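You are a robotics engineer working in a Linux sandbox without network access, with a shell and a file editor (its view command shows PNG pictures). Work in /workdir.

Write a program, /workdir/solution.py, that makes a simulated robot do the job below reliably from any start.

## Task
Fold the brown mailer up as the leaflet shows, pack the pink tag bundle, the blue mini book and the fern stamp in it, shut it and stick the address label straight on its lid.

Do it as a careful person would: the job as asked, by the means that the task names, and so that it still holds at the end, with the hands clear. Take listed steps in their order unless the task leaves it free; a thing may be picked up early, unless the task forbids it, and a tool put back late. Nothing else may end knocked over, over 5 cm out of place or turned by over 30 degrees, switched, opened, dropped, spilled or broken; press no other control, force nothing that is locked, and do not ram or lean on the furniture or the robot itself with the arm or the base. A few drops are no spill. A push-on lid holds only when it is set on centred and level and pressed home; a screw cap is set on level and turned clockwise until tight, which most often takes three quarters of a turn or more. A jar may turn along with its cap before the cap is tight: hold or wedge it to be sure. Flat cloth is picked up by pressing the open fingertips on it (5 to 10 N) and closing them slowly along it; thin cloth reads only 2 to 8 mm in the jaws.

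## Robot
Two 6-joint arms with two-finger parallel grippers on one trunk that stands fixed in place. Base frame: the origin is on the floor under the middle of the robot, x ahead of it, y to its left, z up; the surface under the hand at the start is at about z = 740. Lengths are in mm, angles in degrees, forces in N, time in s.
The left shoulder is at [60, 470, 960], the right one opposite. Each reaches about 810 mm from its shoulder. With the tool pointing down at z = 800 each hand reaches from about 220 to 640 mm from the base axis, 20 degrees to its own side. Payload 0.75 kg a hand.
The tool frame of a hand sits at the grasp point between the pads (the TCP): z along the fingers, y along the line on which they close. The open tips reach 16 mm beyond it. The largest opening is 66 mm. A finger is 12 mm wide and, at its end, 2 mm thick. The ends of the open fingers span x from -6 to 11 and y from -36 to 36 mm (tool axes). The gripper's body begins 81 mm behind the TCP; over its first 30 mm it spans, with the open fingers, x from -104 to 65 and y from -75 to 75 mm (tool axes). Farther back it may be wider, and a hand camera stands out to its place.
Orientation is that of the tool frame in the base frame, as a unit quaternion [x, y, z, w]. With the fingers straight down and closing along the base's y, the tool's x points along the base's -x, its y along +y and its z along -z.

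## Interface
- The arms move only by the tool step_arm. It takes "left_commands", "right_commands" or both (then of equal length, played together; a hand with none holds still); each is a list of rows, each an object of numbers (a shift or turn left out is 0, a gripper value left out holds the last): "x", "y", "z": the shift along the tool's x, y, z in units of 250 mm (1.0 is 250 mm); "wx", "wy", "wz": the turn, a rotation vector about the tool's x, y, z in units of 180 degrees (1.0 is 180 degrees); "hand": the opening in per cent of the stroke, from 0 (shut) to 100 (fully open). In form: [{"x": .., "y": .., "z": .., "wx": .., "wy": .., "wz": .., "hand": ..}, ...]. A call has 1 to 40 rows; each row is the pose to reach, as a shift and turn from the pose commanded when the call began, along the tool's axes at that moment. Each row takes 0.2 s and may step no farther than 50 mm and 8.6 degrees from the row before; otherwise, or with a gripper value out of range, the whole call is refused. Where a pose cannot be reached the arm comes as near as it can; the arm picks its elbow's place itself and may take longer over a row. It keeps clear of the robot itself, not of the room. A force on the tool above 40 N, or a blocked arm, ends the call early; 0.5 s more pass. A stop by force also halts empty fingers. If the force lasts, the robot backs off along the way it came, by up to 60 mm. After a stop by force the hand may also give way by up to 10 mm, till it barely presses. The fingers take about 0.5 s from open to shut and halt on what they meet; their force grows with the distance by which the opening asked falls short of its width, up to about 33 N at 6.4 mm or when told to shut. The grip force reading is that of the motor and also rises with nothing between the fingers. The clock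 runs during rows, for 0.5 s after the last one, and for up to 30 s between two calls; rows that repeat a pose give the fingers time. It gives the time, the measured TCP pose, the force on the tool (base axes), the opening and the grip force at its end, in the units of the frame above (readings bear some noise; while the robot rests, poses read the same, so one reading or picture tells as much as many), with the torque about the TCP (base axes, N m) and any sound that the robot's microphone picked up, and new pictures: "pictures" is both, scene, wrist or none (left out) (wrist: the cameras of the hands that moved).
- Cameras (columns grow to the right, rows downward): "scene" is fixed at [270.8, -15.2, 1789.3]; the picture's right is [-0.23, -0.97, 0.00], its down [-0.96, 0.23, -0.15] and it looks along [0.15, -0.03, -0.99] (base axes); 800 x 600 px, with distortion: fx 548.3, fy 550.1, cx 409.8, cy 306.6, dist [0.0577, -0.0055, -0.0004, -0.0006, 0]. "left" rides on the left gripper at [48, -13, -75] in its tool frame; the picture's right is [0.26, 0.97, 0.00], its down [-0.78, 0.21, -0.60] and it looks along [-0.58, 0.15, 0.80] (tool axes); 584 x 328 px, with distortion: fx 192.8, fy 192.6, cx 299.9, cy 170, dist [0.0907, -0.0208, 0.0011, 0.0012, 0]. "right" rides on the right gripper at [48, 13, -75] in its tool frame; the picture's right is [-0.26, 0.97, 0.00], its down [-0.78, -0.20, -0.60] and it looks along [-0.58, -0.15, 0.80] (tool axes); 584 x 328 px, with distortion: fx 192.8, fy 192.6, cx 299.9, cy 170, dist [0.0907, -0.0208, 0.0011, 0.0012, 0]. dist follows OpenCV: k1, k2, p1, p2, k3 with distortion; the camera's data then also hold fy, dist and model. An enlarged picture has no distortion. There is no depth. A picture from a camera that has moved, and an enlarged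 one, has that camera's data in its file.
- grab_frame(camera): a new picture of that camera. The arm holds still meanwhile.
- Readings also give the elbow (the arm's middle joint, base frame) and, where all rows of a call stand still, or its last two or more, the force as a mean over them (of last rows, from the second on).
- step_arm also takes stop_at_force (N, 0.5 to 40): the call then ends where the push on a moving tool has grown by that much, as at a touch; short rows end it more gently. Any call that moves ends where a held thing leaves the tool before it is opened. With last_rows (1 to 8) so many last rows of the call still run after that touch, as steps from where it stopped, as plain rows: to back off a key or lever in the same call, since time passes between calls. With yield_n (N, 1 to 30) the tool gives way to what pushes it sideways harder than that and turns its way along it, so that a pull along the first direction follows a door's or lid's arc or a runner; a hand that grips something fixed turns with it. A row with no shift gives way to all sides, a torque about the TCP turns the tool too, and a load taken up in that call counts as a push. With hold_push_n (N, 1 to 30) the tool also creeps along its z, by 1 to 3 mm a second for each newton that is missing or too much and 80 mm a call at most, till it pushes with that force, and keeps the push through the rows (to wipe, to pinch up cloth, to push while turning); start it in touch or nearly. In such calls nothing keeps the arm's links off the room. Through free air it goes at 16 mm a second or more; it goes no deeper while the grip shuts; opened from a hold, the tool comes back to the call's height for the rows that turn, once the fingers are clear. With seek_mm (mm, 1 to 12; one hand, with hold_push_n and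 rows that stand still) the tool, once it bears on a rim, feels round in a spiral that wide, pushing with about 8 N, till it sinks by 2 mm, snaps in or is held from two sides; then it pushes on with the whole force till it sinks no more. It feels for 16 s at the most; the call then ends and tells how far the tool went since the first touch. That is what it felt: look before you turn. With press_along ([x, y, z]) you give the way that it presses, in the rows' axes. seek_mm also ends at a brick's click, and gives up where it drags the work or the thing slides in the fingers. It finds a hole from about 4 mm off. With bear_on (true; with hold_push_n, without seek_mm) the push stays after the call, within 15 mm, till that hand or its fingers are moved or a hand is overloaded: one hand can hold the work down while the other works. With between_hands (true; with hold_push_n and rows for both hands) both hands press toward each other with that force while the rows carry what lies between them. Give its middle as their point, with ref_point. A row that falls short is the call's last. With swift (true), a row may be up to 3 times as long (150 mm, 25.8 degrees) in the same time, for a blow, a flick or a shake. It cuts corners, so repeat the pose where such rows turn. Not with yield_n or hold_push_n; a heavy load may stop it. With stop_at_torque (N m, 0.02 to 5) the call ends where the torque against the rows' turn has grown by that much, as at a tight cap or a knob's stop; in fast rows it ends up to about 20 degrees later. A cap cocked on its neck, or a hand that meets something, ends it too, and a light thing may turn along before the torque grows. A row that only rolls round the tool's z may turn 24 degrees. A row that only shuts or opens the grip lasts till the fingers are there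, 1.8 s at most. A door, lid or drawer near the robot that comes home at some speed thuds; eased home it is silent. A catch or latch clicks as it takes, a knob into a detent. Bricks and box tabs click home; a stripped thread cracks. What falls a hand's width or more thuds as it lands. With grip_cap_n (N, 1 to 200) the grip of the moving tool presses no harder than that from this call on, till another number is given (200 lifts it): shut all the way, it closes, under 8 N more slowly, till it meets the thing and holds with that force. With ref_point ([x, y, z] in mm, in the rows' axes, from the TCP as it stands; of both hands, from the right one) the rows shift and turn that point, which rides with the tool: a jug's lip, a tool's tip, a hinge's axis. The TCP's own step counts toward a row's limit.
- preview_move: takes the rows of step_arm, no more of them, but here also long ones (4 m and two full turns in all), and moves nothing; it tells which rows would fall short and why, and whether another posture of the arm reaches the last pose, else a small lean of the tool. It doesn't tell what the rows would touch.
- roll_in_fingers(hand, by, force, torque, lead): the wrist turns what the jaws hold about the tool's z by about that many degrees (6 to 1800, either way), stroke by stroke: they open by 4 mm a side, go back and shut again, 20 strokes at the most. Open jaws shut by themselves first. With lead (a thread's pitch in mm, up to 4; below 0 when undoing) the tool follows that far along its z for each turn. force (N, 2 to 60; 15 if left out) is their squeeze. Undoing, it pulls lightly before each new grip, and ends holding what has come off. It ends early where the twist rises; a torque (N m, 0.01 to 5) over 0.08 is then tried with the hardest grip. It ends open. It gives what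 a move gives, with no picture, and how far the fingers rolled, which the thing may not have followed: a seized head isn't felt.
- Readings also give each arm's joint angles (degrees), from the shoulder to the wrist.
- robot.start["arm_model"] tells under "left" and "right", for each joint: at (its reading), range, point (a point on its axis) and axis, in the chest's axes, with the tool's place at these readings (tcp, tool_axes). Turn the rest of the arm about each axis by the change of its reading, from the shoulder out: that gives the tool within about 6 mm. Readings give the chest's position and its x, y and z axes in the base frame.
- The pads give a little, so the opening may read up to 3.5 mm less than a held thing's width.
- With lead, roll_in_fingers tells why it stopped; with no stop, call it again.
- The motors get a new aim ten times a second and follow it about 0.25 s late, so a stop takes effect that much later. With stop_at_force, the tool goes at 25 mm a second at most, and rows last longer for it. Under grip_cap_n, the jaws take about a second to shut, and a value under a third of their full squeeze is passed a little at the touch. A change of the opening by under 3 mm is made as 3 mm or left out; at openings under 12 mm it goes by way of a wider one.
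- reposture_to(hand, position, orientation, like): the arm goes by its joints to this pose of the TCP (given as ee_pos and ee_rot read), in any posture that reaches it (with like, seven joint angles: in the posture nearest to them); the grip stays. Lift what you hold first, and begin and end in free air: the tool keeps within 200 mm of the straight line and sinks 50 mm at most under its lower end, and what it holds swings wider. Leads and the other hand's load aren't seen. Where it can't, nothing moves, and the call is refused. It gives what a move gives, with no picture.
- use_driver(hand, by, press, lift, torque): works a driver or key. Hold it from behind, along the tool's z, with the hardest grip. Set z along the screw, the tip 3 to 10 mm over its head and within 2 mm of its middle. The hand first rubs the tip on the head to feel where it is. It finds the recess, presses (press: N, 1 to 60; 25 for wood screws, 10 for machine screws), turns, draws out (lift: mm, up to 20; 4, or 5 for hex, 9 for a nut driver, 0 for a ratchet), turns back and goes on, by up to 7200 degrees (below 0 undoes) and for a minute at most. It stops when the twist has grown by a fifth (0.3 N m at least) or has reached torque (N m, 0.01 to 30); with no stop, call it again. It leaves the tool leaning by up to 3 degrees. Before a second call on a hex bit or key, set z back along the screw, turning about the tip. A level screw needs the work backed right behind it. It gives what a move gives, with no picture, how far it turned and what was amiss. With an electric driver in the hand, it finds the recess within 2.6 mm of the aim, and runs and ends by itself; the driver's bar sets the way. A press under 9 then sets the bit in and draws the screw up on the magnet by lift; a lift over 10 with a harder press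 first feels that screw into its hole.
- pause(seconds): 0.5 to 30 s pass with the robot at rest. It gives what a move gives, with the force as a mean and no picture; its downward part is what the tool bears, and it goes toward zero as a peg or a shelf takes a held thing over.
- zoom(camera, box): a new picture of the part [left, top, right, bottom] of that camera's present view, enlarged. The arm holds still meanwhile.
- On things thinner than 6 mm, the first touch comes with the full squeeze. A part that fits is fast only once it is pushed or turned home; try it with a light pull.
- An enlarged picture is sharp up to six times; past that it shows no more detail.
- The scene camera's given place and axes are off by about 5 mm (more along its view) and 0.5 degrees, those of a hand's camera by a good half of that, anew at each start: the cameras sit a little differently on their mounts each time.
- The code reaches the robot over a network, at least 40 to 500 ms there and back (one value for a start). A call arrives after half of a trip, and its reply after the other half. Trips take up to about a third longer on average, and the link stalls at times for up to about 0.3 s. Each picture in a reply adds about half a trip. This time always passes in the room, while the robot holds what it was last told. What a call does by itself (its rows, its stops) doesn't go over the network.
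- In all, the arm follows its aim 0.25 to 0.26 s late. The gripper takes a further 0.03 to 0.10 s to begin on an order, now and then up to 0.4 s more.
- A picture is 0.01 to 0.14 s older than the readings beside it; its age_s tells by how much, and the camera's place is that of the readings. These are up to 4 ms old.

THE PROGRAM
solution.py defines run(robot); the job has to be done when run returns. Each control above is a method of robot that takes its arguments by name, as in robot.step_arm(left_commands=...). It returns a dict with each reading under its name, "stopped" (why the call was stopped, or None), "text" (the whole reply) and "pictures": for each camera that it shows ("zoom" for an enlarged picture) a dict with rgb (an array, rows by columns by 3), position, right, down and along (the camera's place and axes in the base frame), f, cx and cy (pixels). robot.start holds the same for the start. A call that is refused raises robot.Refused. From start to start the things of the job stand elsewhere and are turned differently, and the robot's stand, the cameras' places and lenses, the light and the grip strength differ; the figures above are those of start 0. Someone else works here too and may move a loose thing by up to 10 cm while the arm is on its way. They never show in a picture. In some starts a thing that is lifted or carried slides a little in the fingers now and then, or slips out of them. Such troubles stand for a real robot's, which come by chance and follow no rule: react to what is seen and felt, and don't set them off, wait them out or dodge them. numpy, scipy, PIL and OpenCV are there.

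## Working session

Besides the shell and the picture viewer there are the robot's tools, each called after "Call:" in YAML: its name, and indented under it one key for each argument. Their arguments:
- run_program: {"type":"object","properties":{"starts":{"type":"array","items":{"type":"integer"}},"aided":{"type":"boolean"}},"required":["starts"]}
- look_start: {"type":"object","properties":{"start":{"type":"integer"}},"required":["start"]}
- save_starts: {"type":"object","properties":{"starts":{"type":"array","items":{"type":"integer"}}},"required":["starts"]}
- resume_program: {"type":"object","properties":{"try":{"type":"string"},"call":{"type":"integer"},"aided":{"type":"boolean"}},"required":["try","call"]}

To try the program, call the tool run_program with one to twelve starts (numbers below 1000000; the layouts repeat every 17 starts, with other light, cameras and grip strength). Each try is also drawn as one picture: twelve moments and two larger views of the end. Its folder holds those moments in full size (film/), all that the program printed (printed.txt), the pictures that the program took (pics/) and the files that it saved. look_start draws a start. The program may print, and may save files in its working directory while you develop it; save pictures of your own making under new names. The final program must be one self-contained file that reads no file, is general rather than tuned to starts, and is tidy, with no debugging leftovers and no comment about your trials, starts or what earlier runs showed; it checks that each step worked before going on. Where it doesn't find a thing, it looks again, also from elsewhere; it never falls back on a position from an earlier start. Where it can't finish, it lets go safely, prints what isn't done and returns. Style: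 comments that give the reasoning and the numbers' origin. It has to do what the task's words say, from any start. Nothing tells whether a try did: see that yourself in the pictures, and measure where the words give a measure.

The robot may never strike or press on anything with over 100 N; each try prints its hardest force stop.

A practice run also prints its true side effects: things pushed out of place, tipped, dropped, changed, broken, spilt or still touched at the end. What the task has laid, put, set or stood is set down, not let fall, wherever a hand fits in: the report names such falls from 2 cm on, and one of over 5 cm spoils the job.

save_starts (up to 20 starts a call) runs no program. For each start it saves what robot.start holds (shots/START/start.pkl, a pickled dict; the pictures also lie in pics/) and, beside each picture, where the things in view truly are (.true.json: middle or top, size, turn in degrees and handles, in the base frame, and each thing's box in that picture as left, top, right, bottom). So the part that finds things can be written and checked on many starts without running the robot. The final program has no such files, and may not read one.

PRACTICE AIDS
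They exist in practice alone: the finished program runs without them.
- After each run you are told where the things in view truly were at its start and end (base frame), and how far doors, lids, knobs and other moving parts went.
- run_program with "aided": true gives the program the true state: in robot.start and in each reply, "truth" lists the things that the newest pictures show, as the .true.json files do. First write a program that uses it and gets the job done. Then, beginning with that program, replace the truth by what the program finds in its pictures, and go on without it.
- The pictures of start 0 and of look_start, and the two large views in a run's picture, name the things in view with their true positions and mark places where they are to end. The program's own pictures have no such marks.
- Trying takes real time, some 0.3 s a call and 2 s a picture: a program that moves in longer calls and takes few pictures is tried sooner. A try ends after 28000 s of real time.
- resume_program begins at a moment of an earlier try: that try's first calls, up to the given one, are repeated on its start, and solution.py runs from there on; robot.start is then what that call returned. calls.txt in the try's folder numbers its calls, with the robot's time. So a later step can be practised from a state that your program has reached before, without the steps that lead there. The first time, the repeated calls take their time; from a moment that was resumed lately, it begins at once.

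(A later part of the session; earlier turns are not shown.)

```bash
cd /workdir && cat src/*.py
```

```text
import numpy as np
import cv2
from scipy.spatial.transform import Rotation as Rot

X, Y, Z = np.eye(3)
TABLE = 740.0           # height of the table top, from the task


def vec(*x):
    return np.array(x, float)


def unit(v):
    v = np.asarray(v, float)
    return v / np.linalg.norm(v)


def turn(rotvec):
    """Rotation matrix of a rotation vector in degrees."""
    return cv2.Rodrigues(np.radians(np.asarray(rotvec, float)))[0]


def turn_of(R):
    """Rotation vector of a matrix, in degrees."""
    return np.degrees(Rot.from_matrix(R).as_rotvec())


def axes(z, y):
    """Tool orientation with the fingers along z, closing as nearly as possible along y."""
    z = unit(z)
    y = unit(np.asarray(y, float) - z * np.dot(y, z))
    return np.column_stack([np.cross(y, z), y, z])


def cosd(a):
    return np.cos(np.radians(a))


def sind(a):
    return np.sin(np.radians(a))


def wrap(a, period=360.0):
    return (a + period / 2) % period - period / 2


# ---------------------------------------------------------------- the mailer
# Mailer axes: u from the front wall to the back wall, v to the left, w up from the table;
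# the origin is under the middle of the bottom. Measures are those of the flat blank, in mm.
CARD = 3.0


def mirrored(half):
    return half + [(u, -v) for u, v in reversed(half)]


def build_panels():
    """name: (parent, point on the crease, axis of folding, outline), parents first."""
    panels = {
        'bottom': (None, (0, 0), Z, mirrored([(-61.5, 93.3), (61.5, 93.3)])),
        'front': ('bottom', (-61.5, 0), Y, mirrored(
            [(-61.5, 90), (-134, 90), (-134, 11), (-127, 8), (-124, 2)])),
        'back': ('bottom', (61.5, 0), -Y, mirrored([(61.5, 90), (134.5, 90)])),
        'lid': ('back', (134.5, 0), -Y, mirrored([(134.5, 82), (255, 82)])),
        'flap': ('lid', (255, 0), -Y, mirrored(
            [(255, 77), (300, 77), (310, 74.3), (317.3, 67), (320, 57)])),
    }
    ear = [(65.3, 89.7), (65.5, 143), (69.5, 146.5), (116.6, 146.5), (130.1, 122.2), (133, 89.7)]
    wing = [(137.3, 81.7), (139.5, 92), (143.7, 101.9), (156.4, 117.8), (171, 131.8),
            (187.9, 145.2), (224.9, 145.2), (246.4, 81.7)]
    for s, n in ((1, 'L'), (-1, 'R')):
        def side(points, su=1):
            return [(su * u, s * v) for u, v in points]
        panels['front ear ' + n] = ('front', (0, s * 89.7), s * X, side(ear, -1))
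        panels['back ear ' + n] = ('back', (0, s * 89.7), s * X, side(ear))
        panels['wing ' + n] = ('lid', (0, s * 81.7), s * X, side(wing))
        panels['outer ' + n] = ('bottom', (0, s * 93.3), s * X, side(
            [(-62.7, 93.3), (-62.7, 166.5), (62.7, 166.5), (62.7, 93.3)]))
        panels['top ' + n] = ('outer ' + n, (0, s * 166.5), s * X, side(
            [(-59.3, 166.5), (-59.3, 173.1), (59.3, 173.1), (59.3, 166.5)]))
        panels['inner ' + n] = ('top ' + n, (0, s * 173.1), s * X, side(
            [(-59.3, 173.1), (-56.1, 243.4), (-44, 243.4), (-43, 246.4), (-23, 246.4), (-22, 243.4),
             (22, 243.4), (23, 246.4), (43, 246.4), (44, 243.4), (56.1, 243.4), (59.3, 173.1)]))
    return panels


PANELS = build_panels()
NAMES = list(PANELS)
SLOTS = [[(su * u, sv * v) for u, v in ((20, 84.4), (45.4, 84.4), (45.4, 89.2), (20, 89.2))]
         for su in (1, -1) for sv in (1, -1)]


def flat_cell(u, v):
    """Row and column of a point of the blank in FLAT, whose cells are half a millimetre wide."""
    return (np.clip(np.rint(2 * (u + 150)), 0, 979).astype(int),
            np.clip(np.rint(2 * (v + 260)), 0, 1039).astype(int))


def build_flat():
    flat = np.full((980, 1040), -1, np.int16)
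    shapes = [(i, p[3]) for i, p in enumerate(PANELS.values())] + [(-1, s) for s in SLOTS]
    for i, outline in shapes:
        row, col = flat_cell(*np.array(outline, float).T)
        cv2.fillPoly(flat, [np.column_stack([col, row]).astype(np.int32)], i)
    return flat


FLAT = build_flat()     # which panel each point of the blank belongs to


def build_rims(step=4.0):
    """Points along all cut edges and creases: panel, place, outward normal, whether cut."""
    rims = []
    shapes = [(i, p[3]) for i, p in enumerate(PANELS.values())] + [(0, s) for s in SLOTS]
    for i, outline in shapes:
        outline = np.array(outline, float)
        for a, b in zip(outline, np.roll(outline, -1, 0)):
            length = np.linalg.norm(b - a)
            count = int(length / step) if length > 7 else 0
            for k in range(count):
                p = a + (b - a) * (k + 0.5) / count
                n = vec(a[1] - b[1], b[0] - a[0]) / length
                if FLAT[flat_cell(*(p - 1.2 * n))] != i:
                    n = -n
                beyond = FLAT[flat_cell(*(p + 1.2 * n))]
                if beyond != i:
                    rims.append((i, *p, *n, beyond < 0))
    rims = np.array(rims)
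    zero = np.zeros(len(rims))
    return (rims[:, 0].astype(int), np.column_stack([rims[:, 1:3], zero + CARD / 2]),
            np.column_stack([rims[:, 3:5], zero]), rims[:, 5] > 0)


RIM_PANEL, RIM_POINT, RIM_NORMAL, RIM_CUT = build_rims()


class Mailer:
    """Where the mailer lies and how far each crease is folded, in degrees."""

    def __init__(self, x, y, yaw, folds=None):
        self.x, self.y, self.yaw = x, y, yaw
        self.folds = {name: 0.0 for name in NAMES}
        self.folds.update(folds or {})

    def copy(self, folds=None):
        return Mailer(self.x, self.y, self.yaw, {**self.folds, **(folds or {})})

    @property
    def R(self):
        return turn(Z * self.yaw)

    def at(self, u, v, w):
        return vec(self.x, self.y, TABLE) + self.R @ vec(u, v, w)

    def local(self, p):
        return (p - vec(self.x, self.y, TABLE)) @ self.R

    def frames(self):
        """Per panel, the turn and shift that take its points from the flat blank to the room."""
        frames = {}
        for name, (parent, crease, axis, _) in PANELS.items():
            if parent is None:
                frames[name] = (self.R, vec(self.x, self.y, TABLE))
            else:
                R, t = frames[parent]
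                Q, c = turn(axis * self.folds[name]), vec(*crease, CARD / 2)
                frames[name] = (R @ Q, t + R @ (c - Q @ c))
        return (np.array([f[0] for f in frames.values()]), np.array([f[1] for f in frames.values()]))

    def point(self, name, u, v, w=CARD / 2):
        """Where a point of the flat blank now is."""
        Rs, ts = self.frames()
        i = NAMES.index(name)
        return Rs[i] @ vec(u, v, w) + ts[i]

    def hits(self, eye, targets):
        """First panel on each line from eye through a target, and how far along (1: the target)."""
        first, nearest = np.full(len(targets), -1), np.full(len(targets), np.inf)
        for i, (R, t) in enumerate(zip(*self.frames())):
            start, along = (eye - t) @ R, (targets - eye) @ R
            face = CARD if start[2] > CARD / 2 else 0.0
            s = (face - start[2]) / np.where(np.abs(along[:, 2]) < 1e-9, 1e-9, along[:, 2])
            p = start + s[:, None] * along
            hit = (FLAT[flat_cell(p[:, 0], p[:, 1])] == i) & (s > 0) & (s < nearest)
            first[hit], nearest[hit] = i, s[hit]
        return first, nearest


# ---------------------------------------------------------------- pictures
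class View:
    """A picture with its camera."""

    def __init__(self, picture):
        self.rgb = picture['rgb']
        self.eye = np.array(picture['position'], float)
        R = np.column_stack([picture['right'], picture['down'], picture['along']]).astype(float)
        self.R = Rot.from_matrix(R).as_matrix()
        self.f = vec(picture['f'], picture.get('fy', picture['f']))
        self.c = vec(picture['cx'], picture['cy'])
        dist = picture.get('dist')
        self.dist = np.zeros(5) if dist is None else np.array(dist, float)

    def moved(self, R, shift, about):
        """The same picture with its camera turned about a point and shifted."""
        other = object.__new__(View)
        other.__dict__.update(self.__dict__)
        other.R, other.eye = R @ self.R, about + R @ (self.eye - about) + shift
        return other

    def pixel(self, points):
        p = (np.asarray(points, float) - self.eye) @ self.R
        depth = np.maximum(p[..., 2], 1.0)
        # Far outside the picture the lens polynomial would fold points back into it.
        x, y = np.clip(p[..., 0] / depth, -2.2, 2.2), np.clip(p[..., 1] / depth, -2.2, 2.2)
        k1, k2, p1, p2, k3 = self.dist
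        r2 = np.minimum(x * x + y * y, 3.2)
        g = 1 + r2 * (k1 + r2 * (k2 + r2 * k3))
        return self.c + self.f * np.stack([x * g + 2 * p1 * x * y + p2 * (r2 + 2 * x * x),
                                           y * g + 2 * p2 * x * y + p1 * (r2 + 2 * y * y)], -1)

    def rays(self, pixels):
        ideal = ((np.asarray(pixels, float) - self.c) / self.f).reshape(-1, 1, 2)
        xy = cv2.undistortPoints(ideal, np.eye(3), self.dist).reshape(-1, 2)
        return np.column_stack([xy, np.ones(len(xy))]) @ self.R.T

    def on_level(self, pixels, z):
        rays = self.rays(pixels)
        return self.eye + rays * ((z - self.eye[2]) / rays[:, 2])[:, None]

    def inside(self, pixels, margin=2):
        h, w = self.rgb.shape[:2]
        return ((pixels[..., 0] > margin) & (pixels[..., 0] < w - 1 - margin)
                & (pixels[..., 1] > margin) & (pixels[..., 1] < h - 1 - margin))

    def sample(self, pixels, image=None):
        """Colours at a table (rows, columns, 2) of pixels; black outside the picture."""
        return cv2.remap(self.rgb if image is None else image, pixels.astype(np.float32), None,
                         cv2.INTER_LINEAR)

    def plan(self, xs, ys, z):
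        """The picture laid on the level z: one row for each of xs, one column for each of ys."""
        grid = np.stack([*np.meshgrid(xs, ys, indexing='ij'), np.full((len(xs), len(ys)), z)], -1)
        return self.sample(self.pixel(grid))


def tints(rgb):
    """Log brightness, log red over green and log green over blue: shade changes only the first."""
    log = np.log(rgb.astype(np.float32) + 6)
    return np.stack([log.mean(-1), log[..., 0] - log[..., 1], log[..., 1] - log[..., 2]], -1)


# ---------------------------------------------------------------- arms
JOINTS = [0, 1, 3, 4, 5, 6]     # of the seven readings, the third is not a joint
TIP = vec(2, 0, 16)             # middle of the shut fingertips, in tool axes
STIFFNESS = vec(0.9, 4.6, 4.0, 0.3, 1.2, 0.2)       # of the joints, N m for each degree


class Failed(Exception):
    """A step did not work."""


class Arm:
    """Kinematics of one arm. Joint angles are as the motors read them; poses are true ones."""

    def __init__(self, side, start):
        model = start['arm_model'][side]
        chest = vec(*start['chest position'])
        self.side, self.sign = side, 1 if side == 'left' else -1
        self.home = np.array(model['at'])[JOINTS]
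        self.range = np.array(model['range'])[JOINTS]
        self.points = np.array(model['point'])[JOINTS] + chest
        self.axes = np.array([unit(a) for a in np.array(model['axis'])[JOINTS]])
        self.tool = (vec(*model['tcp']) + chest, Rot.from_matrix(np.array(model['tool_axes']).T).as_matrix())
        self.offsets = np.zeros(6)      # true joint angles less their readings
        self.mount = np.zeros(6)        # turn and shift of the camera on its mount
        self.q = self.home.copy()       # last reading
        self.aim = self.home.copy()     # where the joints are meant to be
        self.told = self.tool           # the pose last commanded
        self.way = np.zeros(6)          # which way each joint last turned
        self.trim = np.zeros(6)         # what the model of the lag misses
        self.opening = 100.0
        self.push = np.zeros(3)         # the force that the fingertips are to exert

    def chain(self, q):
        """Joint axes, points on them and the tool pose for these angles."""
        R, t, joint_axes, points = np.eye(3), np.zeros(3), [], []
        for axis, point, angle in zip(self.axes, self.points, q - self.home):
            joint_axes.append(R @ axis)
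            points.append(R @ point + t)
            Q = turn(axis * angle)
            t = t + R @ (point - Q @ point)
            R = R @ Q
        return np.array(joint_axes), np.array(points), R @ self.tool[0] + t, R @ self.tool[1]

    def pose(self, q=None):
        """True place of the fingertips' middle and the tool's axes."""
        _, _, p, R = self.chain((self.q if q is None else q) + self.offsets)
        return p + R @ TIP, R

    def solve(self, tip, R, q):
        """Joint angles near q for this pose, or None if it is out of reach."""
        q = q + self.offsets
        for _ in range(40):
            joint_axes, points, p, now = self.chain(q)
            p = p + now @ TIP
            miss = np.r_[tip - p, 200 * np.radians(turn_of(R @ now.T))]
            if np.abs(miss).max() < 0.02:
                return q - self.offsets
            J = np.vstack([np.cross(joint_axes, p - points).T, 200 * joint_axes.T])
            step = np.degrees(np.linalg.solve(J.T @ J + 4 * np.eye(6), J.T @ miss))
            q = q + step * min(1, 20 / np.abs(step).max())
        return None

    def postures(self, tip, R):
        """All elbow-up joint angles within the joints' ranges that give this pose."""
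        wrist = tip - 216 * R[:, 2] - self.points[1]
        heading = np.degrees(np.arctan2(wrist[1], wrist[0])) * self.axes[0][2]
        found = []
        for roll in (0, 90, 180, -90):
            q = self.solve(tip, R, vec(heading, 25, 90, roll, 50, 0))
            if q is not None:
                q = wrap(q)
                for c in (q, wrap(q * vec(1, 1, 1, 1, -1, 1) + vec(0, 0, 0, 180, 0, 180))):
                    c = self.solve(tip, R, c)
                    if c is not None and self.margin(c) > 0:
                        found.append(c)
                break
        return found

    def margin(self, q):
        """Degrees left to the nearest end of a joint's range; the elbow locks straight near 11."""
        return min((q - self.range[:, 0]).min(), (self.range[:, 1] - q).min(), q[2] - 20)

    def lag(self, q):
        """How far each joint sags under the arm's weight, and how far friction holds it back.

        The links weigh about 0.8, 0.9 and 0.85 kg; the joints give 0.15 degrees for each N m.
        """
        joint_axes, points, p, R = self.chain(q)
        torque = np.zeros(6)
        for kg, centre, joints in ((0.8, 0.45 * points[1] + 0.55 * points[2], 2),
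                                   (0.9, (points[2] + points[4]) / 2, 3),
                                   (0.85, p + R @ vec(8, 0, -120), 6)):
            moments = np.cross(centre - points[:joints], -0.00981 * kg * Z)
            torque[:joints] += np.sum(moments * joint_axes[:joints], 1)
        return 0.15 * torque, vec(0.3, 0.24, 0.25, 0.25, 0.17, 0.35) + 0.07 * np.abs(torque)

    def order(self, q):
        """The pose to command so that the joints come to rest at q, exerting self.push."""
        change = q - self.aim
        # Below 0.04 degrees a joint is not worth dragging through its band of friction.
        self.way = np.where(np.abs(change) > 0.04, np.sign(change), self.way)
        self.aim = q
        sag, band = self.lag(q)
        joint_axes, points, p, R = self.chain(q)
        strain = np.cross(joint_axes, p + R @ TIP - points) @ self.push / 1000 / STIFFNESS
        return self.chain(q - sag + self.way * band + strain + self.trim)[2:]


class Robot:
    """Both arms, moved by waypoints (fingertip place, tool axes, opening in per cent, push)."""

    def __init__(self, link):
        self.link = link
        self.left, self.right = self.arms = [Arm(side, link.start) for side in ('left', 'right')]
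        self.note(link.start)

    def note(self, reply):
        self.reply = reply
        for arm in self.arms:
            arm.q = np.array(reply[arm.side + '_joint angles'])[JOINTS]
            arm.read = (vec(*reply[arm.side + '_ee_pos']), Rot.from_quat(reply[arm.side + '_ee_rot']).as_matrix())
            arm.width = reply[arm.side + '_gripper_width']
            arm.force = vec(*reply[arm.side + '_contact_force'])
        return reply

    def plan(self, paths, step):
        """Joint angles and opening for each row, the hands passing their waypoints together."""
        state = {arm: (*arm.pose(arm.aim), arm.opening, arm.push) for arm in paths}
        rows = {arm: [] for arm in paths}
        q = {arm: arm.aim for arm in paths}
        for i in range(max(len(path) for path in paths.values())):
            goal = {}
            for arm, path in paths.items():
                given = list(path[i]) if i < len(path) else []
                goal[arm] = [old if new is None else new for old, new in zip(state[arm], given + [None] * 4)]
            turns = {arm: turn_of(goal[arm][1] @ state[arm][1].T) for arm in paths}
            # Room is left below a row's limits of 50 mm and 8.6 degrees for the lag's sake.
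            count = max(int(np.ceil(max(np.linalg.norm(goal[arm][0] - state[arm][0]) / step,
                                        np.linalg.norm(goal[arm][3] - state[arm][3]) / 3,
                                        np.linalg.norm(turns[arm]) / 5, 1) - 1e-6)) for arm in paths)
            for arm in paths:
                tip, R, _, push = state[arm]
                for part in np.arange(1, count + 1) / count:
                    q[arm] = arm.solve(tip + (goal[arm][0] - tip) * part, turn(turns[arm] * part) @ R, q[arm])
                    if q[arm] is None or arm.margin(q[arm]) < 0:
                        raise Failed('the %s hand cannot reach %s' % (arm.side, np.round(goal[arm][0])))
                    rows[arm].append((q[arm], goal[arm][2], push + (goal[arm][3] - push) * part))
            state = goal
        return rows

    def move(self, paths, step=25, **options):
        """Play the waypoints of one hand or both, at most step mm a row."""
        rows = self.plan(paths, step)
        for first in range(0, len(next(iter(rows.values()))), 40):
            commands = {}
            for arm in rows:
                p0, R0 = arm.told
                commands[arm.side + '_commands'] = lines = []
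                for q, arm.opening, arm.push in rows[arm][first:first + 40]:
                    arm.told = p, R = arm.order(q)
                    numbers = np.r_[R0.T @ (p - p0) / 250, turn_of(R0.T @ R) / 180, arm.opening]
                    lines.append(dict(zip(('x', 'y', 'z', 'wx', 'wy', 'wz', 'hand'), map(float, numbers))))
            self.note(self.link.step_arm(**commands, **options))
            if self.reply['stopped']:
                for arm in rows:
                    arm.told, arm.aim, arm.way, arm.push = arm.read, arm.q, np.zeros(6), np.zeros(3)
                raise Failed(self.reply['stopped'])

    def swing(self, arm, tip, R, q=None):
        """Go by the joints, through free air, into the posture nearest to the present one."""
        if q is None:
            options = arm.postures(tip, R)
            if not options:
                raise Failed('the %s hand cannot reach %s' % (arm.side, np.round(tip)))
            q = min(options, key=lambda c: np.abs(c - arm.q).sum() + 10 * max(0, 40 - arm.margin(c)))
        arm.aim = arm.q
        arm.told = p, R = arm.order(q)
        self.note(self.link.reposture_to(hand=arm.side, position=p.tolist(), like=np.insert(q, 2, 0).tolist(),
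                                         orientation=Rot.from_matrix(R).as_quat().tolist()))

    def settle(self, *arms, within=1.0):
        """In free air: trim the command until the fingertips are where they are meant to be."""
        for _ in range(3):
            off = [arm for arm in arms if np.linalg.norm(arm.pose()[0] - arm.pose(arm.aim)[0]) > within]
            if not off:
                return
            paths = {}
            for arm in off:
                paths[arm] = [arm.pose(arm.aim)]
                sag, band = arm.lag(arm.aim)
                # A joint that was dragged to the end of its band shows what the model misses.
                arm.trim += np.where((arm.aim - arm.q) * arm.way > 0, arm.aim - arm.q, 0)
                arm.aim = arm.q
            self.move(paths)
```

```bash
cd /workdir && cat dev.py mk.sh p.sh g.py util.py && cat e5.py && cat t2.py && ls . runs start0 start0/pics
```

```text
# ---- dev helpers
import pickle
np.set_printoptions(precision=1, suppress=True, linewidth=220)
LOG=[]
class Spy:
    def __init__(s,r): s.r=r; s.start=r.start; s.Refused=r.Refused; s.n=0
    def __getattr__(s,name):
        f=getattr(s.r,name)
        def g(**k):
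            r=f(**k); s.n+=1
            for l in r['text'].split('\n'):
                if name in('step_arm','reposture_to') and not l.startswith(('t:','left_','right_','chest','left joints','right joints','taken')): print('NOTE',s.n,l[:250])
            return r
        return g
def thing(r,name):
    for t in r.get('truth',[]):
        if t['name']==name: return t
def true_folds(r):
    out={}
    for t in r.get('truth',[]):
        if 'now' in t:
            w=t['name'].split()[2:]; s={'left':' L','right':' R'}.get(w[0],''); w=' '.join(w[1:] if s else w)
            out[{'front wall':'front','back wall':'back','tuck flap':'flap','lid wing':'wing','outer wall':'outer','wall top':'top','inner wall':'inner'}.get(w,w)+s]=t['now']
    return out
def true_mailer(r):
    m=thing(r,'brown mailer'); return Mailer(m['centre'][0],m['centre'][1],wrap(m['yaw']+90),true_folds(r))
def report(bot,tag,M,arm=None,pic=True):
    r=bot.link.grab_frame(camera='scene') if pic else bot.reply
    m=thing(r,'brown mailer'); s=''
    for a in ([arm] if arm else []):
        s+=' tip %s aim %s F %s'%(M.local(a.pose()[0]),M.local(a.pose(a.aim)[0]),a.force@M.R)
    print(bot.link.n,tag,s,{k:round(v) for k,v in sorted(true_folds(r).items()) if abs(v)>1},m and (m['centre'],m['yaw']+90,m['tilt']))
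def offs11(bot):
    bot.left.offsets=vec(1.405,.948,-1.082,-3.385,.161,-1.043); bot.right.offsets=vec(-.257,.206,.111,.123,-.035,2.455)
def end(): print('\n'*2000)
cat src/*.py dev.py $1 > solution.py && python3 -m py_compile solution.py
d=$(ls -d runs/${1}* | tail -1); echo $d; grep -v '^$' $d/printed.txt | cut -c1-${2:-260}
# usage: g.py run pattern cols scale [start [end [step]]]
import sys,glob
from util import *
run=sorted(glob.glob('runs/'+(sys.argv[1] if sys.argv[1]!='last' else '')+'*'))[-1]
fs=sorted(glob.glob(f'{run}/pics/{sys.argv[2]}.png'))
a=[int(x) for x in sys.argv[5:]]+[None]*3
fs=fs[a[0]:a[1]:a[2]]
print(run,len(fs))
grid(fs,int(sys.argv[3]),'view/g.png',float(sys.argv[4]))
import numpy as np, cv2, json
def loadpic(path):
    d=json.load(open(path+'.json'))
    for k in ('position','right','down','along'): d[k]=np.array(d[k],float)
    d['rgb']=cv2.imread(path+'.png')[:,:,::-1].copy()
    return d
def project(p,P):
    P=np.asarray(P,float)-p['position']
    z=P@p['along']; x=P@p['right']/z; y=P@p['down']/z
    if p.get('dist') is not None:
        k1,k2,p1,p2,k3=p['dist']; r2=x*x+y*y; f=1+k1*r2+k2*r2*r2+k3*r2**3
        x,y=x*f+2*p1*x*y+p2*(r2+2*x*x),y*f+p1*(r2+2*y*y)+2*p2*x*y
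    return np.stack([p['cx']+p['f']*x,p['cy']+p.get('fy',p['f'])*y],-1)
def ortho(p,c,yaw,ur,vr,z,res):
    a=np.radians(yaw); U=np.array([np.cos(a),np.sin(a),0]);V=np.array([-np.sin(a),np.cos(a),0])
    u=np.arange(ur[1],ur[0],-res); v=np.arange(vr[1],vr[0],-res)
    P=np.array([c[0],c[1],z])+u[:,None,None]*U+v[None,:,None]*V
    m=project(p,P).astype(np.float32)
    return cv2.remap(p['rgb'],m[...,0],m[...,1],cv2.INTER_LINEAR)
def grid(files,cols,out,scale=1.0,labels=True):
    ims=[]
    for f in files:
        im=cv2.imread(f) if isinstance(f,str) else f
        ims.append(im)
    w=int(max(i.shape[1] for i in ims)*scale); h=int(max(i.shape[0] for i in ims)*scale)
    res=[]
    for f,im in zip(files,ims):
        s=min(w/im.shape[1],h/im.shape[0]); im=cv2.resize(im,None,fx=s,fy=s,interpolation=cv2.INTER_AREA)
        c=np.zeros((h,w,3),np.uint8); c[:im.shape[0],:im.shape[1]]=im[:h,:w]
        if labels and isinstance(f,str): cv2.putText(c,f.split('/')[-1][:-4],(4,16),0,0.55,(0,255,255),1)
        res.append(c)
    while len(res)%cols: res.append(res[0]*0)
    cv2.imwrite(out,np.vstack([np.hstack(res[i:i+cols]) for i in range(0,len(res),cols)]))
def run(link):
    bot=Robot(Spy(link)); offs11(bot); M=true_mailer(link.start); L,Rr=bot.left,bot.right; B=M.R
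    try:
        RH=B@axes([0,sind(35),-cosd(35)],[1,0,0])
        bot.swing(Rr,M.at(95,-30,60),RH); bot.move({Rr:[(M.at(95,-30,12),None,0)]}); bot.settle(Rr); report(bot,'hold hover',M,Rr,False)
        bot.move({Rr:[(M.at(95,-30,3),),(None,None,None,-14*Z)]},step=4); report(bot,'hold',M,Rr,False)
        R=B@axes([0,-cosd(58),-sind(58)],[0,-1,0])
        bot.swing(L,M.at(95,152,50),R); bot.move({L:[(M.at(95,151,8),None,0)]}); report(bot,'hover',M,L,False); bot.settle(L); report(bot,'hover',M,L,False)
        bot.move({L:[(M.at(95,150,0),None,None,-2*Z)]},step=3); report(bot,'down',M,L,False)
        bot.move({L:[(M.at(95,146,0),None,None,B@vec(0,-6,-2))]+[(None,None,None,B@vec(0,-6,f)) for f in (-1,0,1,2)]+[()]},step=1); report(bot,'pre',M,L)
        arc=lambda a,rad,f:(M.at(95,89.7+rad*cosd(a),0.5+rad*sind(a)),None,None,-f*B@vec(0,cosd(a),sind(a)))
        for a0 in (0,15,30):
            bot.move({L:[arc(a,56,5) for a in range(a0+3,a0+16,3)]}); report(bot,a0+15,M,L)
        bot.move({L:[arc(45,70,0),(M.at(95,165,30),)]}); report(bot,'off',M,L)
        for v in (110,95,80,65,50):
            bot.move({L:[(M.at(95,155,4),),(M.at(95,130,4),),(M.at(95,v+15,20),),(M.at(95,v,28),)]},step=10); report(bot,('push',v),M,L)
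            bot.move({L:[(M.at(95,v+20,35),),(M.at(95,155,30),)]}); report(bot,'off',M,L)
        link.pause(seconds=10); report(bot,'10s',M)
        link.pause(seconds=30); report(bot,'40s',M)
    except Failed as e: print('FAILED',e)
    end()
import glob,pickle,json,sys
exec(open('src/a_base.py').read()+open('src/b_model.py').read()+open('src/c_view.py').read())
from util import loadpic,grid
np.set_printoptions(precision=2,suppress=True,linewidth=200)
def rim(M,eye,sel):
    Rs,ts=M.frames(); R=Rs[RIM_PANEL[sel]]; p=np.einsum('nij,nj->ni',R,RIM_POINT[sel])+ts[RIM_PANEL[sel]]
    face=R[:,:,2]; p=p+face*np.sign(np.sum((eye-p)*face,1))[:,None]*CARD/2
    n=np.einsum('nij,nj->ni',R,RIM_NORMAL[sel])
    return p,n,np.cross(face,n)
def pnp(v,M,tcp):
    img=cv2.GaussianBlur(tints(v.rgb),(0,0),0.7)
    x=np.zeros(6); sel=np.where(RIM_CUT)[0]
    for rng in (25,16,10,6,4,3,2,2):
        w=v.moved(turn(x[:3]),x[3:],tcp); p,n,t=rim(M,w.eye,sel); px=w.pixel(p)
        tt=w.pixel(p+t)-px; nn=np.c_[-tt[:,1],tt[:,0]]; nn/=np.linalg.norm(nn,axis=1)[:,None]+1e-9; nn*=np.sign(np.sum((w.pixel(p+n)-px)*nn,1))[:,None]
        ok=w.inside(px,4)&((p-w.eye)@w.R[:,2]>30)
        p,px,nn=p[ok],px[ok],nn[ok]
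        s=np.arange(-rng-2,rng+2.1,0.5); prof=v.sample(px[:,None]+s[None,:,None]*nn[:,None],img)
        a,b=prof[:,:-8],prof[:,8:]; s=s[4:-4]; a1,b1=prof[:,2:-6],prof[:,6:-2]
        card=(a[...,0]>3.9)&(a[...,1]>0)&(a[...,2]>0.12)
        green=(b[...,1]<-0.1)&(b[...,0]>3.5)
        sc=((a1[...,1]-b1[...,1])+np.clip(a1[...,0]-b1[...,0],0,0.6)*0.5)*card*green*np.exp(-0.5*(s/rng)**2*0.5)
        k=sc.argmax(1); good=sc.max(1)>0.15
        g=np.maximum(0,-np.gradient(prof[...,1]+0.5*prof[...,0],axis=1))[:,4:-4]**2*(np.abs(s[None]-s[k,None])<1.6)+1e-12
        q=px+((g*s).sum(1)/g.sum(1))[:,None]*nn; p,q,nn=p[good],q[good],nn[good]
        f=lambda x:np.sum((v.moved(turn(x[:3]),x[3:],tcp).pixel(p)-q)*nn,1)
        for it in range(4):
            r=f(x); J=np.array([(f(x+np.eye(6)[i]*0.01)-r)/0.01 for i in range(6)]).T
            W=1/(1+(r/max(0.6,rng/4))**2); P=np.diag(1/vec(3,3,3,6,6,6)**2)*max(1,rng/2)**2
            H=J.T@(W[:,None]*J)+P; x=x-np.linalg.solve(H,J.T@(W*r)+P@x)
    return x,len(p),np.median(np.abs(r)),np.sqrt(np.diag(np.linalg.inv(H)))

if __name__=='__main__':
    from kin0 import Kin,IDX
    from scipy.optimize import least_squares
    exec(open('fitarm.py').read().split('L=pickle')[0])
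    L=pickle.load(open('runs/007_start11/log.pkl','rb')); M=Mailer(289,-7.6,-1); ims=[]; D={'left':[],'right':[]}
    S=pickle.load(open('shots/11/start.pkl','rb'))
    for f in sorted(glob.glob('runs/007_start11/pics/*.png'))[3:]:
        h='left' if 'left' in f else 'right'; v=View(loadpic(f[:-4]))
        mount=vec(48,-13 if h=='left' else 13,-75)
        i=min(range(len(L)),key=lambda i:np.linalg.norm(vec(*L[i][2][h+'_ee_pos'])+Rot.from_quat(L[i][2][h+'_ee_rot']).apply(mount)-v.eye)+(0 if 'taken' in L[i][2] else 0.0)); r=L[i][2]
        tcp=vec(*r[h+'_ee_pos']); Rt=Rot.from_quat(r[h+'_ee_rot']).as_matrix()
        x,n,res,sd=pnp(v,M,tcp)
        K=Kin(S['arm_model'][h]); q=np.array(r[h+'_joint angles'])[IDX]
        qp=np.array(L[i-2 if not L[i][1] else i-1][2][h+'_joint angles'])[IDX]
        D[h].append((K,q,x,sd,np.sign(q-qp),levers(K,q)))
        w=v.moved(turn(x[:3]),x[3:],tcp); im=v.rgb[:,:,::-1].copy()
        for q in w.pixel(rim(M,w.eye,np.where(RIM_CUT)[0])[0]): cv2.circle(im,tuple(int(round(a)) for a in q),0,(0,0,255),-1)
        ims.append(im)
    grid(ims[:4]+ims[14:16],3,'view/g.png',0.9)
    for h in D:
      for mode in (0,1,2):
        def f(z,raw=False):
            out=[]
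            for K,q,x,sd,sg,tau in D[h]:
                p0,R0=K.fk(q); p,R=K.fk(q+z[:6]+(mode>0)*z[12:18]*tau+(mode>1)*z[18:24]*sg)
                e=np.r_[turn_of(R@turn(z[6:9])@R0.T),p+R@z[9:12]-p0]-x
                out.append(e if raw else e/np.hypot(sd,[.1,.1,.1,.4,.4,.4]))
            return np.array(out) if raw else np.r_[np.ravel(out),z/np.r_[[3]*6,[.3]*3,[3]*3,[1]*12]]
        z=least_squares(f,np.zeros(24),loss='soft_l1').x; print(h,mode,z[:6],z[6:12],z[12:18],z[18:]); e=f(z,True); print('  rms',np.sqrt((e**2).mean(0)))
        if mode==0:
            for d,ee in zip(D[h],e): print('     ',d[1].round(0),d[2].round(1),ee.round(1),d[3].max().round(1))
.:
__pycache__
dev.py
e1.py
e2.py
e3.py
e4.py
e5.py
e6.py
fitarm.py
g.py
kin0.py
lib0.py
mk.sh
p.sh
pics
runs
shots
solution.py
src
start0
t1.py
t2.py
t3.py
util.py
view

runs:
002_start0
003_start0
004_start11
005_start11
006_start11
006_start2
007_start11
008_start11
009_start11
010_start11

start0:
pics

start0/pics:
000_left.json
000_left.png
000_right.json
000_right.png
000_scene.json
000_scene.png
```

```bash
cd /workdir && cat e6.py; sh p.sh 010; ls runs/010_start11 runs/010_start11/film; sh p.sh 004 | head -40
```

```text
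def run(link):
    bot=Robot(Spy(link)); offs11(bot); M=true_mailer(link.start); L,Rr=bot.left,bot.right; B=M.R; D=[]
    bot.swing(Rr,vec(250,-520,1050),axes(-Z,Y))
    try:
      for z,y in ((-Z,Y),([0,-cosd(50),-sind(50)],X),([-cosd(55),0,-sind(55)],Y)):
        R=axes(z,y); P=vec(500,200,TABLE) 
        bot.swing(L,P+50*Z,R); bot.move({L:[(P+8*Z,None,0)]}); bot.settle(L)
        for d in ([0,0,-3],[0,0,-8],[0,0,-14],[4,0,-14],[0,4,-14],[-4,0,-14],[0,-4,-14],[0,0,-14],[0,0,-8],[0,0,-2]):
            bot.move({L:[(P+vec(*d),)]},step=3); r=link.pause(seconds=1); bot.note(r)
            qc=L.solve(L.told[0]+L.told[1]@TIP,L.told[1],L.q); qc=qc+L.offsets
            print(d,L.pose()[0]-P,r['left_mean force'],np.round(L.q-L.aim,2).tolist())
            D.append((L.q,L.aim,L.told,r['left_mean force'],r['left_wrist_torque'],L.way.copy()))
        bot.move({L:[(P+60*Z,)]})
    except Failed as e: print('FAILED',e)
    pickle.dump(D,open('log.pkl','wb'))
    end()
runs/010_start11
3 hold hover  tip [ 95.3 -29.9  11.4] aim [ 95. -30.  12.] F [-4.5 -3.4  2.7] {} ([289.0, -8.0, 741.0], -1.0, 0)
4 hold  tip [ 96.4 -29.    3.1] aim [ 95. -30.   3.] F [-4.2 -0.8 16. ] {} ([289.0, -8.0, 742.0], -1.0, 0)
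6 hover  tip [ 92.4 148.3   7.8] aim [ 95. 151.   8.] F [-4.1  2.8  2.8] {} ([289.0, -8.0, 742.0], -1.0, 0)
8 hover  tip [ 95.  151.1   8.7] aim [ 95. 151.   8.] F [ 4.3 -4.  -3.5] {} ([289.0, -8.0, 742.0], -1.0, 0)
9 down  tip [ 94.8 151.7  -1.8] aim [ 95. 150.  -0.] F [-3.5  3.5  5. ] {} ([289.0, -8.0, 742.0], -1.0, 0)
11 pre  tip [ 96.2 146.3  -0.6] aim [ 95. 146.   0.] F [-2.1 13.8  3.8] {} ([289.0, -9.0, 742.0], -1.0, 0)
13 15  tip [ 86.1 129.6  18.2] aim [ 95.  143.8  15. ] F [ 0.9 -0.5 -4.1] {} ([289.0, -9.0, 742.0], -1.0, 0)
15 30  tip [ 86.5 128.1  29.5] aim [ 95.  138.2  28.5] F [-0.6  0.8 -3.7] {} ([289.0, -9.0, 742.0], -1.0, 0)
17 45  tip [ 88.  122.6  39.2] aim [ 95.  129.3  40.1] F [-0.6  0.9 -3.6] {} ([289.0, -9.0, 742.0], -1.0, 0)
19 off  tip [ 95.6 166.5  29.2] aim [ 95. 165.  30.] F [ 0.8 -1.1  2.9] {} ([289.0, -9.0, 742.0], -1.0, 0)
21 ('push', 110)  tip [ 95.2 110.8  28.5] aim [ 95. 110.  28.] F [-0.2  1.6 -3.4] {} ([289.0, -9.0, 742.0], -1.0, 0)
23 off  tip [ 94.5 154.8  29.9] aim [ 95. 155.  30.] F [ 5.1 -3.8 -2.7] {} ([289.0, -9.0, 742.0], -1.0, 0)
25 ('push', 95)  tip [96.7 95.4 29.3] aim [95. 95. 28.] F [ 1.1  0.5 -3.5] {} ([289.0, -9.0, 742.0], -1.0, 0)
27 off  tip [ 95.9 155.   31. ] aim [ 95. 155.  30.] F [ 5.  -3.9 -3.6] {} ([289.0, -9.0, 742.0], -1.0, 0)
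29 ('push', 80)  tip [96.4 81.  28.6] aim [95. 80. 28.] F [-3.2  3.7  1.6] {} ([289.0, -9.0, 742.0], -1.0, 0)
31 off  tip [ 96.1 155.5  31.4] aim [ 95. 155.  30.] F [ 5.2 -3.5 -4.4] {} ([289.0, -9.0, 742.0], -1.0, 0)
33 ('push', 65)  tip [95.6 65.9 27.5] aim [95. 65. 28.] F [-4.5  4.3  2.1] {} ([289.0, -9.0, 742.0], -1.0, 0)
35 off  tip [ 95.7 155.1  30.6] aim [ 95. 155.  30.] F [ 4.5 -3.2 -2.7] {} ([289.0, -9.0, 742.0], -1.0, 0)
37 ('push', 50)  tip [94.6 50.8 27.5] aim [95. 50. 28.] F [-4.3  4.5  1.1] {} ([289.0, -9.0, 742.0], -1.0, 0)
39 off  tip [ 95.9 155.2  30.9] aim [ 95. 155.  30.] F [ 4.6 -3.3 -3.9] {} ([289.0, -9.0, 742.0], -1.0, 0)
40 10s  {} ([290.0, -9.0, 742.0], -1.0, 0)
41 40s  {} ([290.0, -9.0, 742.0], -1.0, 0)
runs/010_start11:
calls.txt
film
film.png
pics
printed.txt
solution.py

runs/010_start11/film:
00_0s.png
01_11s.png
02_18s.png
03_21s.png
04_25s.png
05_29s.png
06_34s.png
07_39s.png
08_44s.png
09_56s.png
10_87s.png
11_87s.png
runs/004_start11
 right cmd [288.7 -28.  753. ] err [-3.7 -0.9  6.8] rot [-0.5  0.3  0.5] F [-4.7 -8.6 20. ] w 0.0
 left cmd [291.5 249.5 779.3] err [-0.9  2.1  0.8] rot [-0.1  0.6  0.3] F [-2.2  5.6 12.1] w 65.2
tip [ -1.4 263.9   2.8]
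(252, 2) left cmd [291.3 239.5 779.3] err [ 1.1 10.8  0.9] rot [-0.1  0.7  1.1] F [-4.7 19.2 19.5] w 64.7
   tip [  0.3 262.7   2.9] {} [289.0, -7.0, 741.0]
(246, 2) left cmd [291.2 233.5 779.3] err [ 3.3 13.9  0.8] rot [-0.1  0.9  2.1] F [-6.6 21.8 22.1] w 64.7
   tip [  2.3 259.9   2.8] {} [289.0, -7.0, 741.0]
(240, 2) left cmd [291.1 227.6 779.3] err [ 5.9 14.9  0.6] rot [-0.   0.6  2.4] F [-6.1 20.8 21.4] w 64.7
   tip [  5.  255.1   2.6] {} [289.0, -7.0, 741.0]
(234, 2) left cmd [291.  221.6 779.3] err [10.1 15.7  1. ] rot [-0.   0.5  3.2] F [-2.6 19.4 17.4] w 65.0
   tip [  9.3 250.    3. ] {} [290.0, -9.0, 741.0]
(228, 2) left cmd [290.9 215.6 779.3] err [12.  17.1  1. ] rot [-0.1  0.3  3.4] F [-3.2 21.8 19.5] w 65.0
   tip [ 11.2 245.4   3. ] {} [291.0, -14.0, 741.0]
(228, 12) left cmd [290.9 215.6 789.3] err [10.6 16.1 -8.6] rot [1.1 0.8 3.2] F [ 2.7 13.5 -2.3] w 66.1
   tip [  9.5 245.1   3.5] {} [291.0, -14.0, 741.0]
(228, 22) left cmd [290.9 215.6 799.3] err [  8.9  15.3 -10.3] rot [1.4 1.1 2.7] F [ 3.3 13.3 -5. ] w 66.1
   tip [  7.7 244.5  11.8] {'left inner wall': 3.0, 'left wall top': 2.6} [291.0, -14.0, 741.0]
(228, 40) left cmd [290.9 215.6 817.3] err [ 8.4 10.3 -7.6] rot [0.8 0.6 2.1] F [ 4.7  8.3 -2. ] w 66.1
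   tip [  7.6 239.1  32.4] {'left inner wall': 11.1, 'left wall top': 10.6} [291.0, -14.0, 741.0]
(270, 40) left cmd [291.6 257.5 817.3] err [-2.8 -0.3 -6. ] rot [ 0.4  1.  -0.3] F [ 2.7 -1.6 -3.1] w 66.1
   tip [ -3.4 269.8  34. ] {'left outer wall': 0.6} [291.0, -14.0, 741.0]
 left cmd [291.3 238.2 776.1] err [-4.   4.8  1. ] rot [ 0.   0.7 -0.1] F [-7.3 14.  26.9] w 65.0
tip [ -4.5 266.7   3. ]
STOPPED stopped in row 4 (left hand): the force on the tool passed its limit at 51 N (the readings are from after the stop); the commanded pose is now the measured one
(252, 2) left cmd [287.5 242.6 777.6] err [0. 0. 0.] rot [0. 0. 0.] F [-0.2  1.4  4.9] w 65.5
   tip [ -4.7 266.3   3.5] {} [291.0, -13.0, 741.0]
STOPPED stopped in row 5 (left hand): the force on the tool passed its limit at 51 N (the readings are from after the stop); the commanded pose is now the measured one
(246, 2) left cmd [287.6 241.9 777.6] err [0. 0. 0.] rot [0. 0. 0.] F [0.4 0.4 2.5] w 65.8
   tip [ -4.8 265.8   3.5] {} [291.0, -13.0, 741.0]
STOPPED stopped in row 6 (left hand): the force on the tool passed its limit at 46 N (the readings are from after the stop); the commanded pose is now the measured one
(240, 2) left cmd [288.  241.4 777.5] err [0. 0. 0.] rot [0. 0. 0.] F [-1.1  0.9  3.7] w 65.8
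   tip [ -4.8 265.5   3.5] {} [291.0, -13.0, 741.0]
STOPPED stopped in row 5 (left hand): the force on the tool passed its limit at 48 N (the readings are from after the stop); the commanded pose is now the measured one
(234, 2) left cmd [289.4 240.3 777.4] err [0. 0. 0.] rot [0. 0. 0.] F [-0.5  0.3  1.9] w 65.8
   tip [ -3.5 264.5   3.5] {} [291.0, -13.0, 741.0]
STOPPED stopped in row 9 (left hand): the force on the tool passed its limit at 47 N (the readings are from after the stop); the commanded pose is now the measured one
(228, 2) left cmd [289.6 225.3 777.2] err [0. 0. 0.] rot [0. 0. 0.] F [-0.9  0.8  4.1] w 65.8
   tip [ -2.9 249.6   3.3] {} [291.0, -13.0, 741.0]
(228, 12) left cmd [290.7 204.2 786.1] err [-1.9  3.9 -4.1] rot [0.4 0.8 0.3] F [-1.3  2.2 -4.6] w 66.1
```

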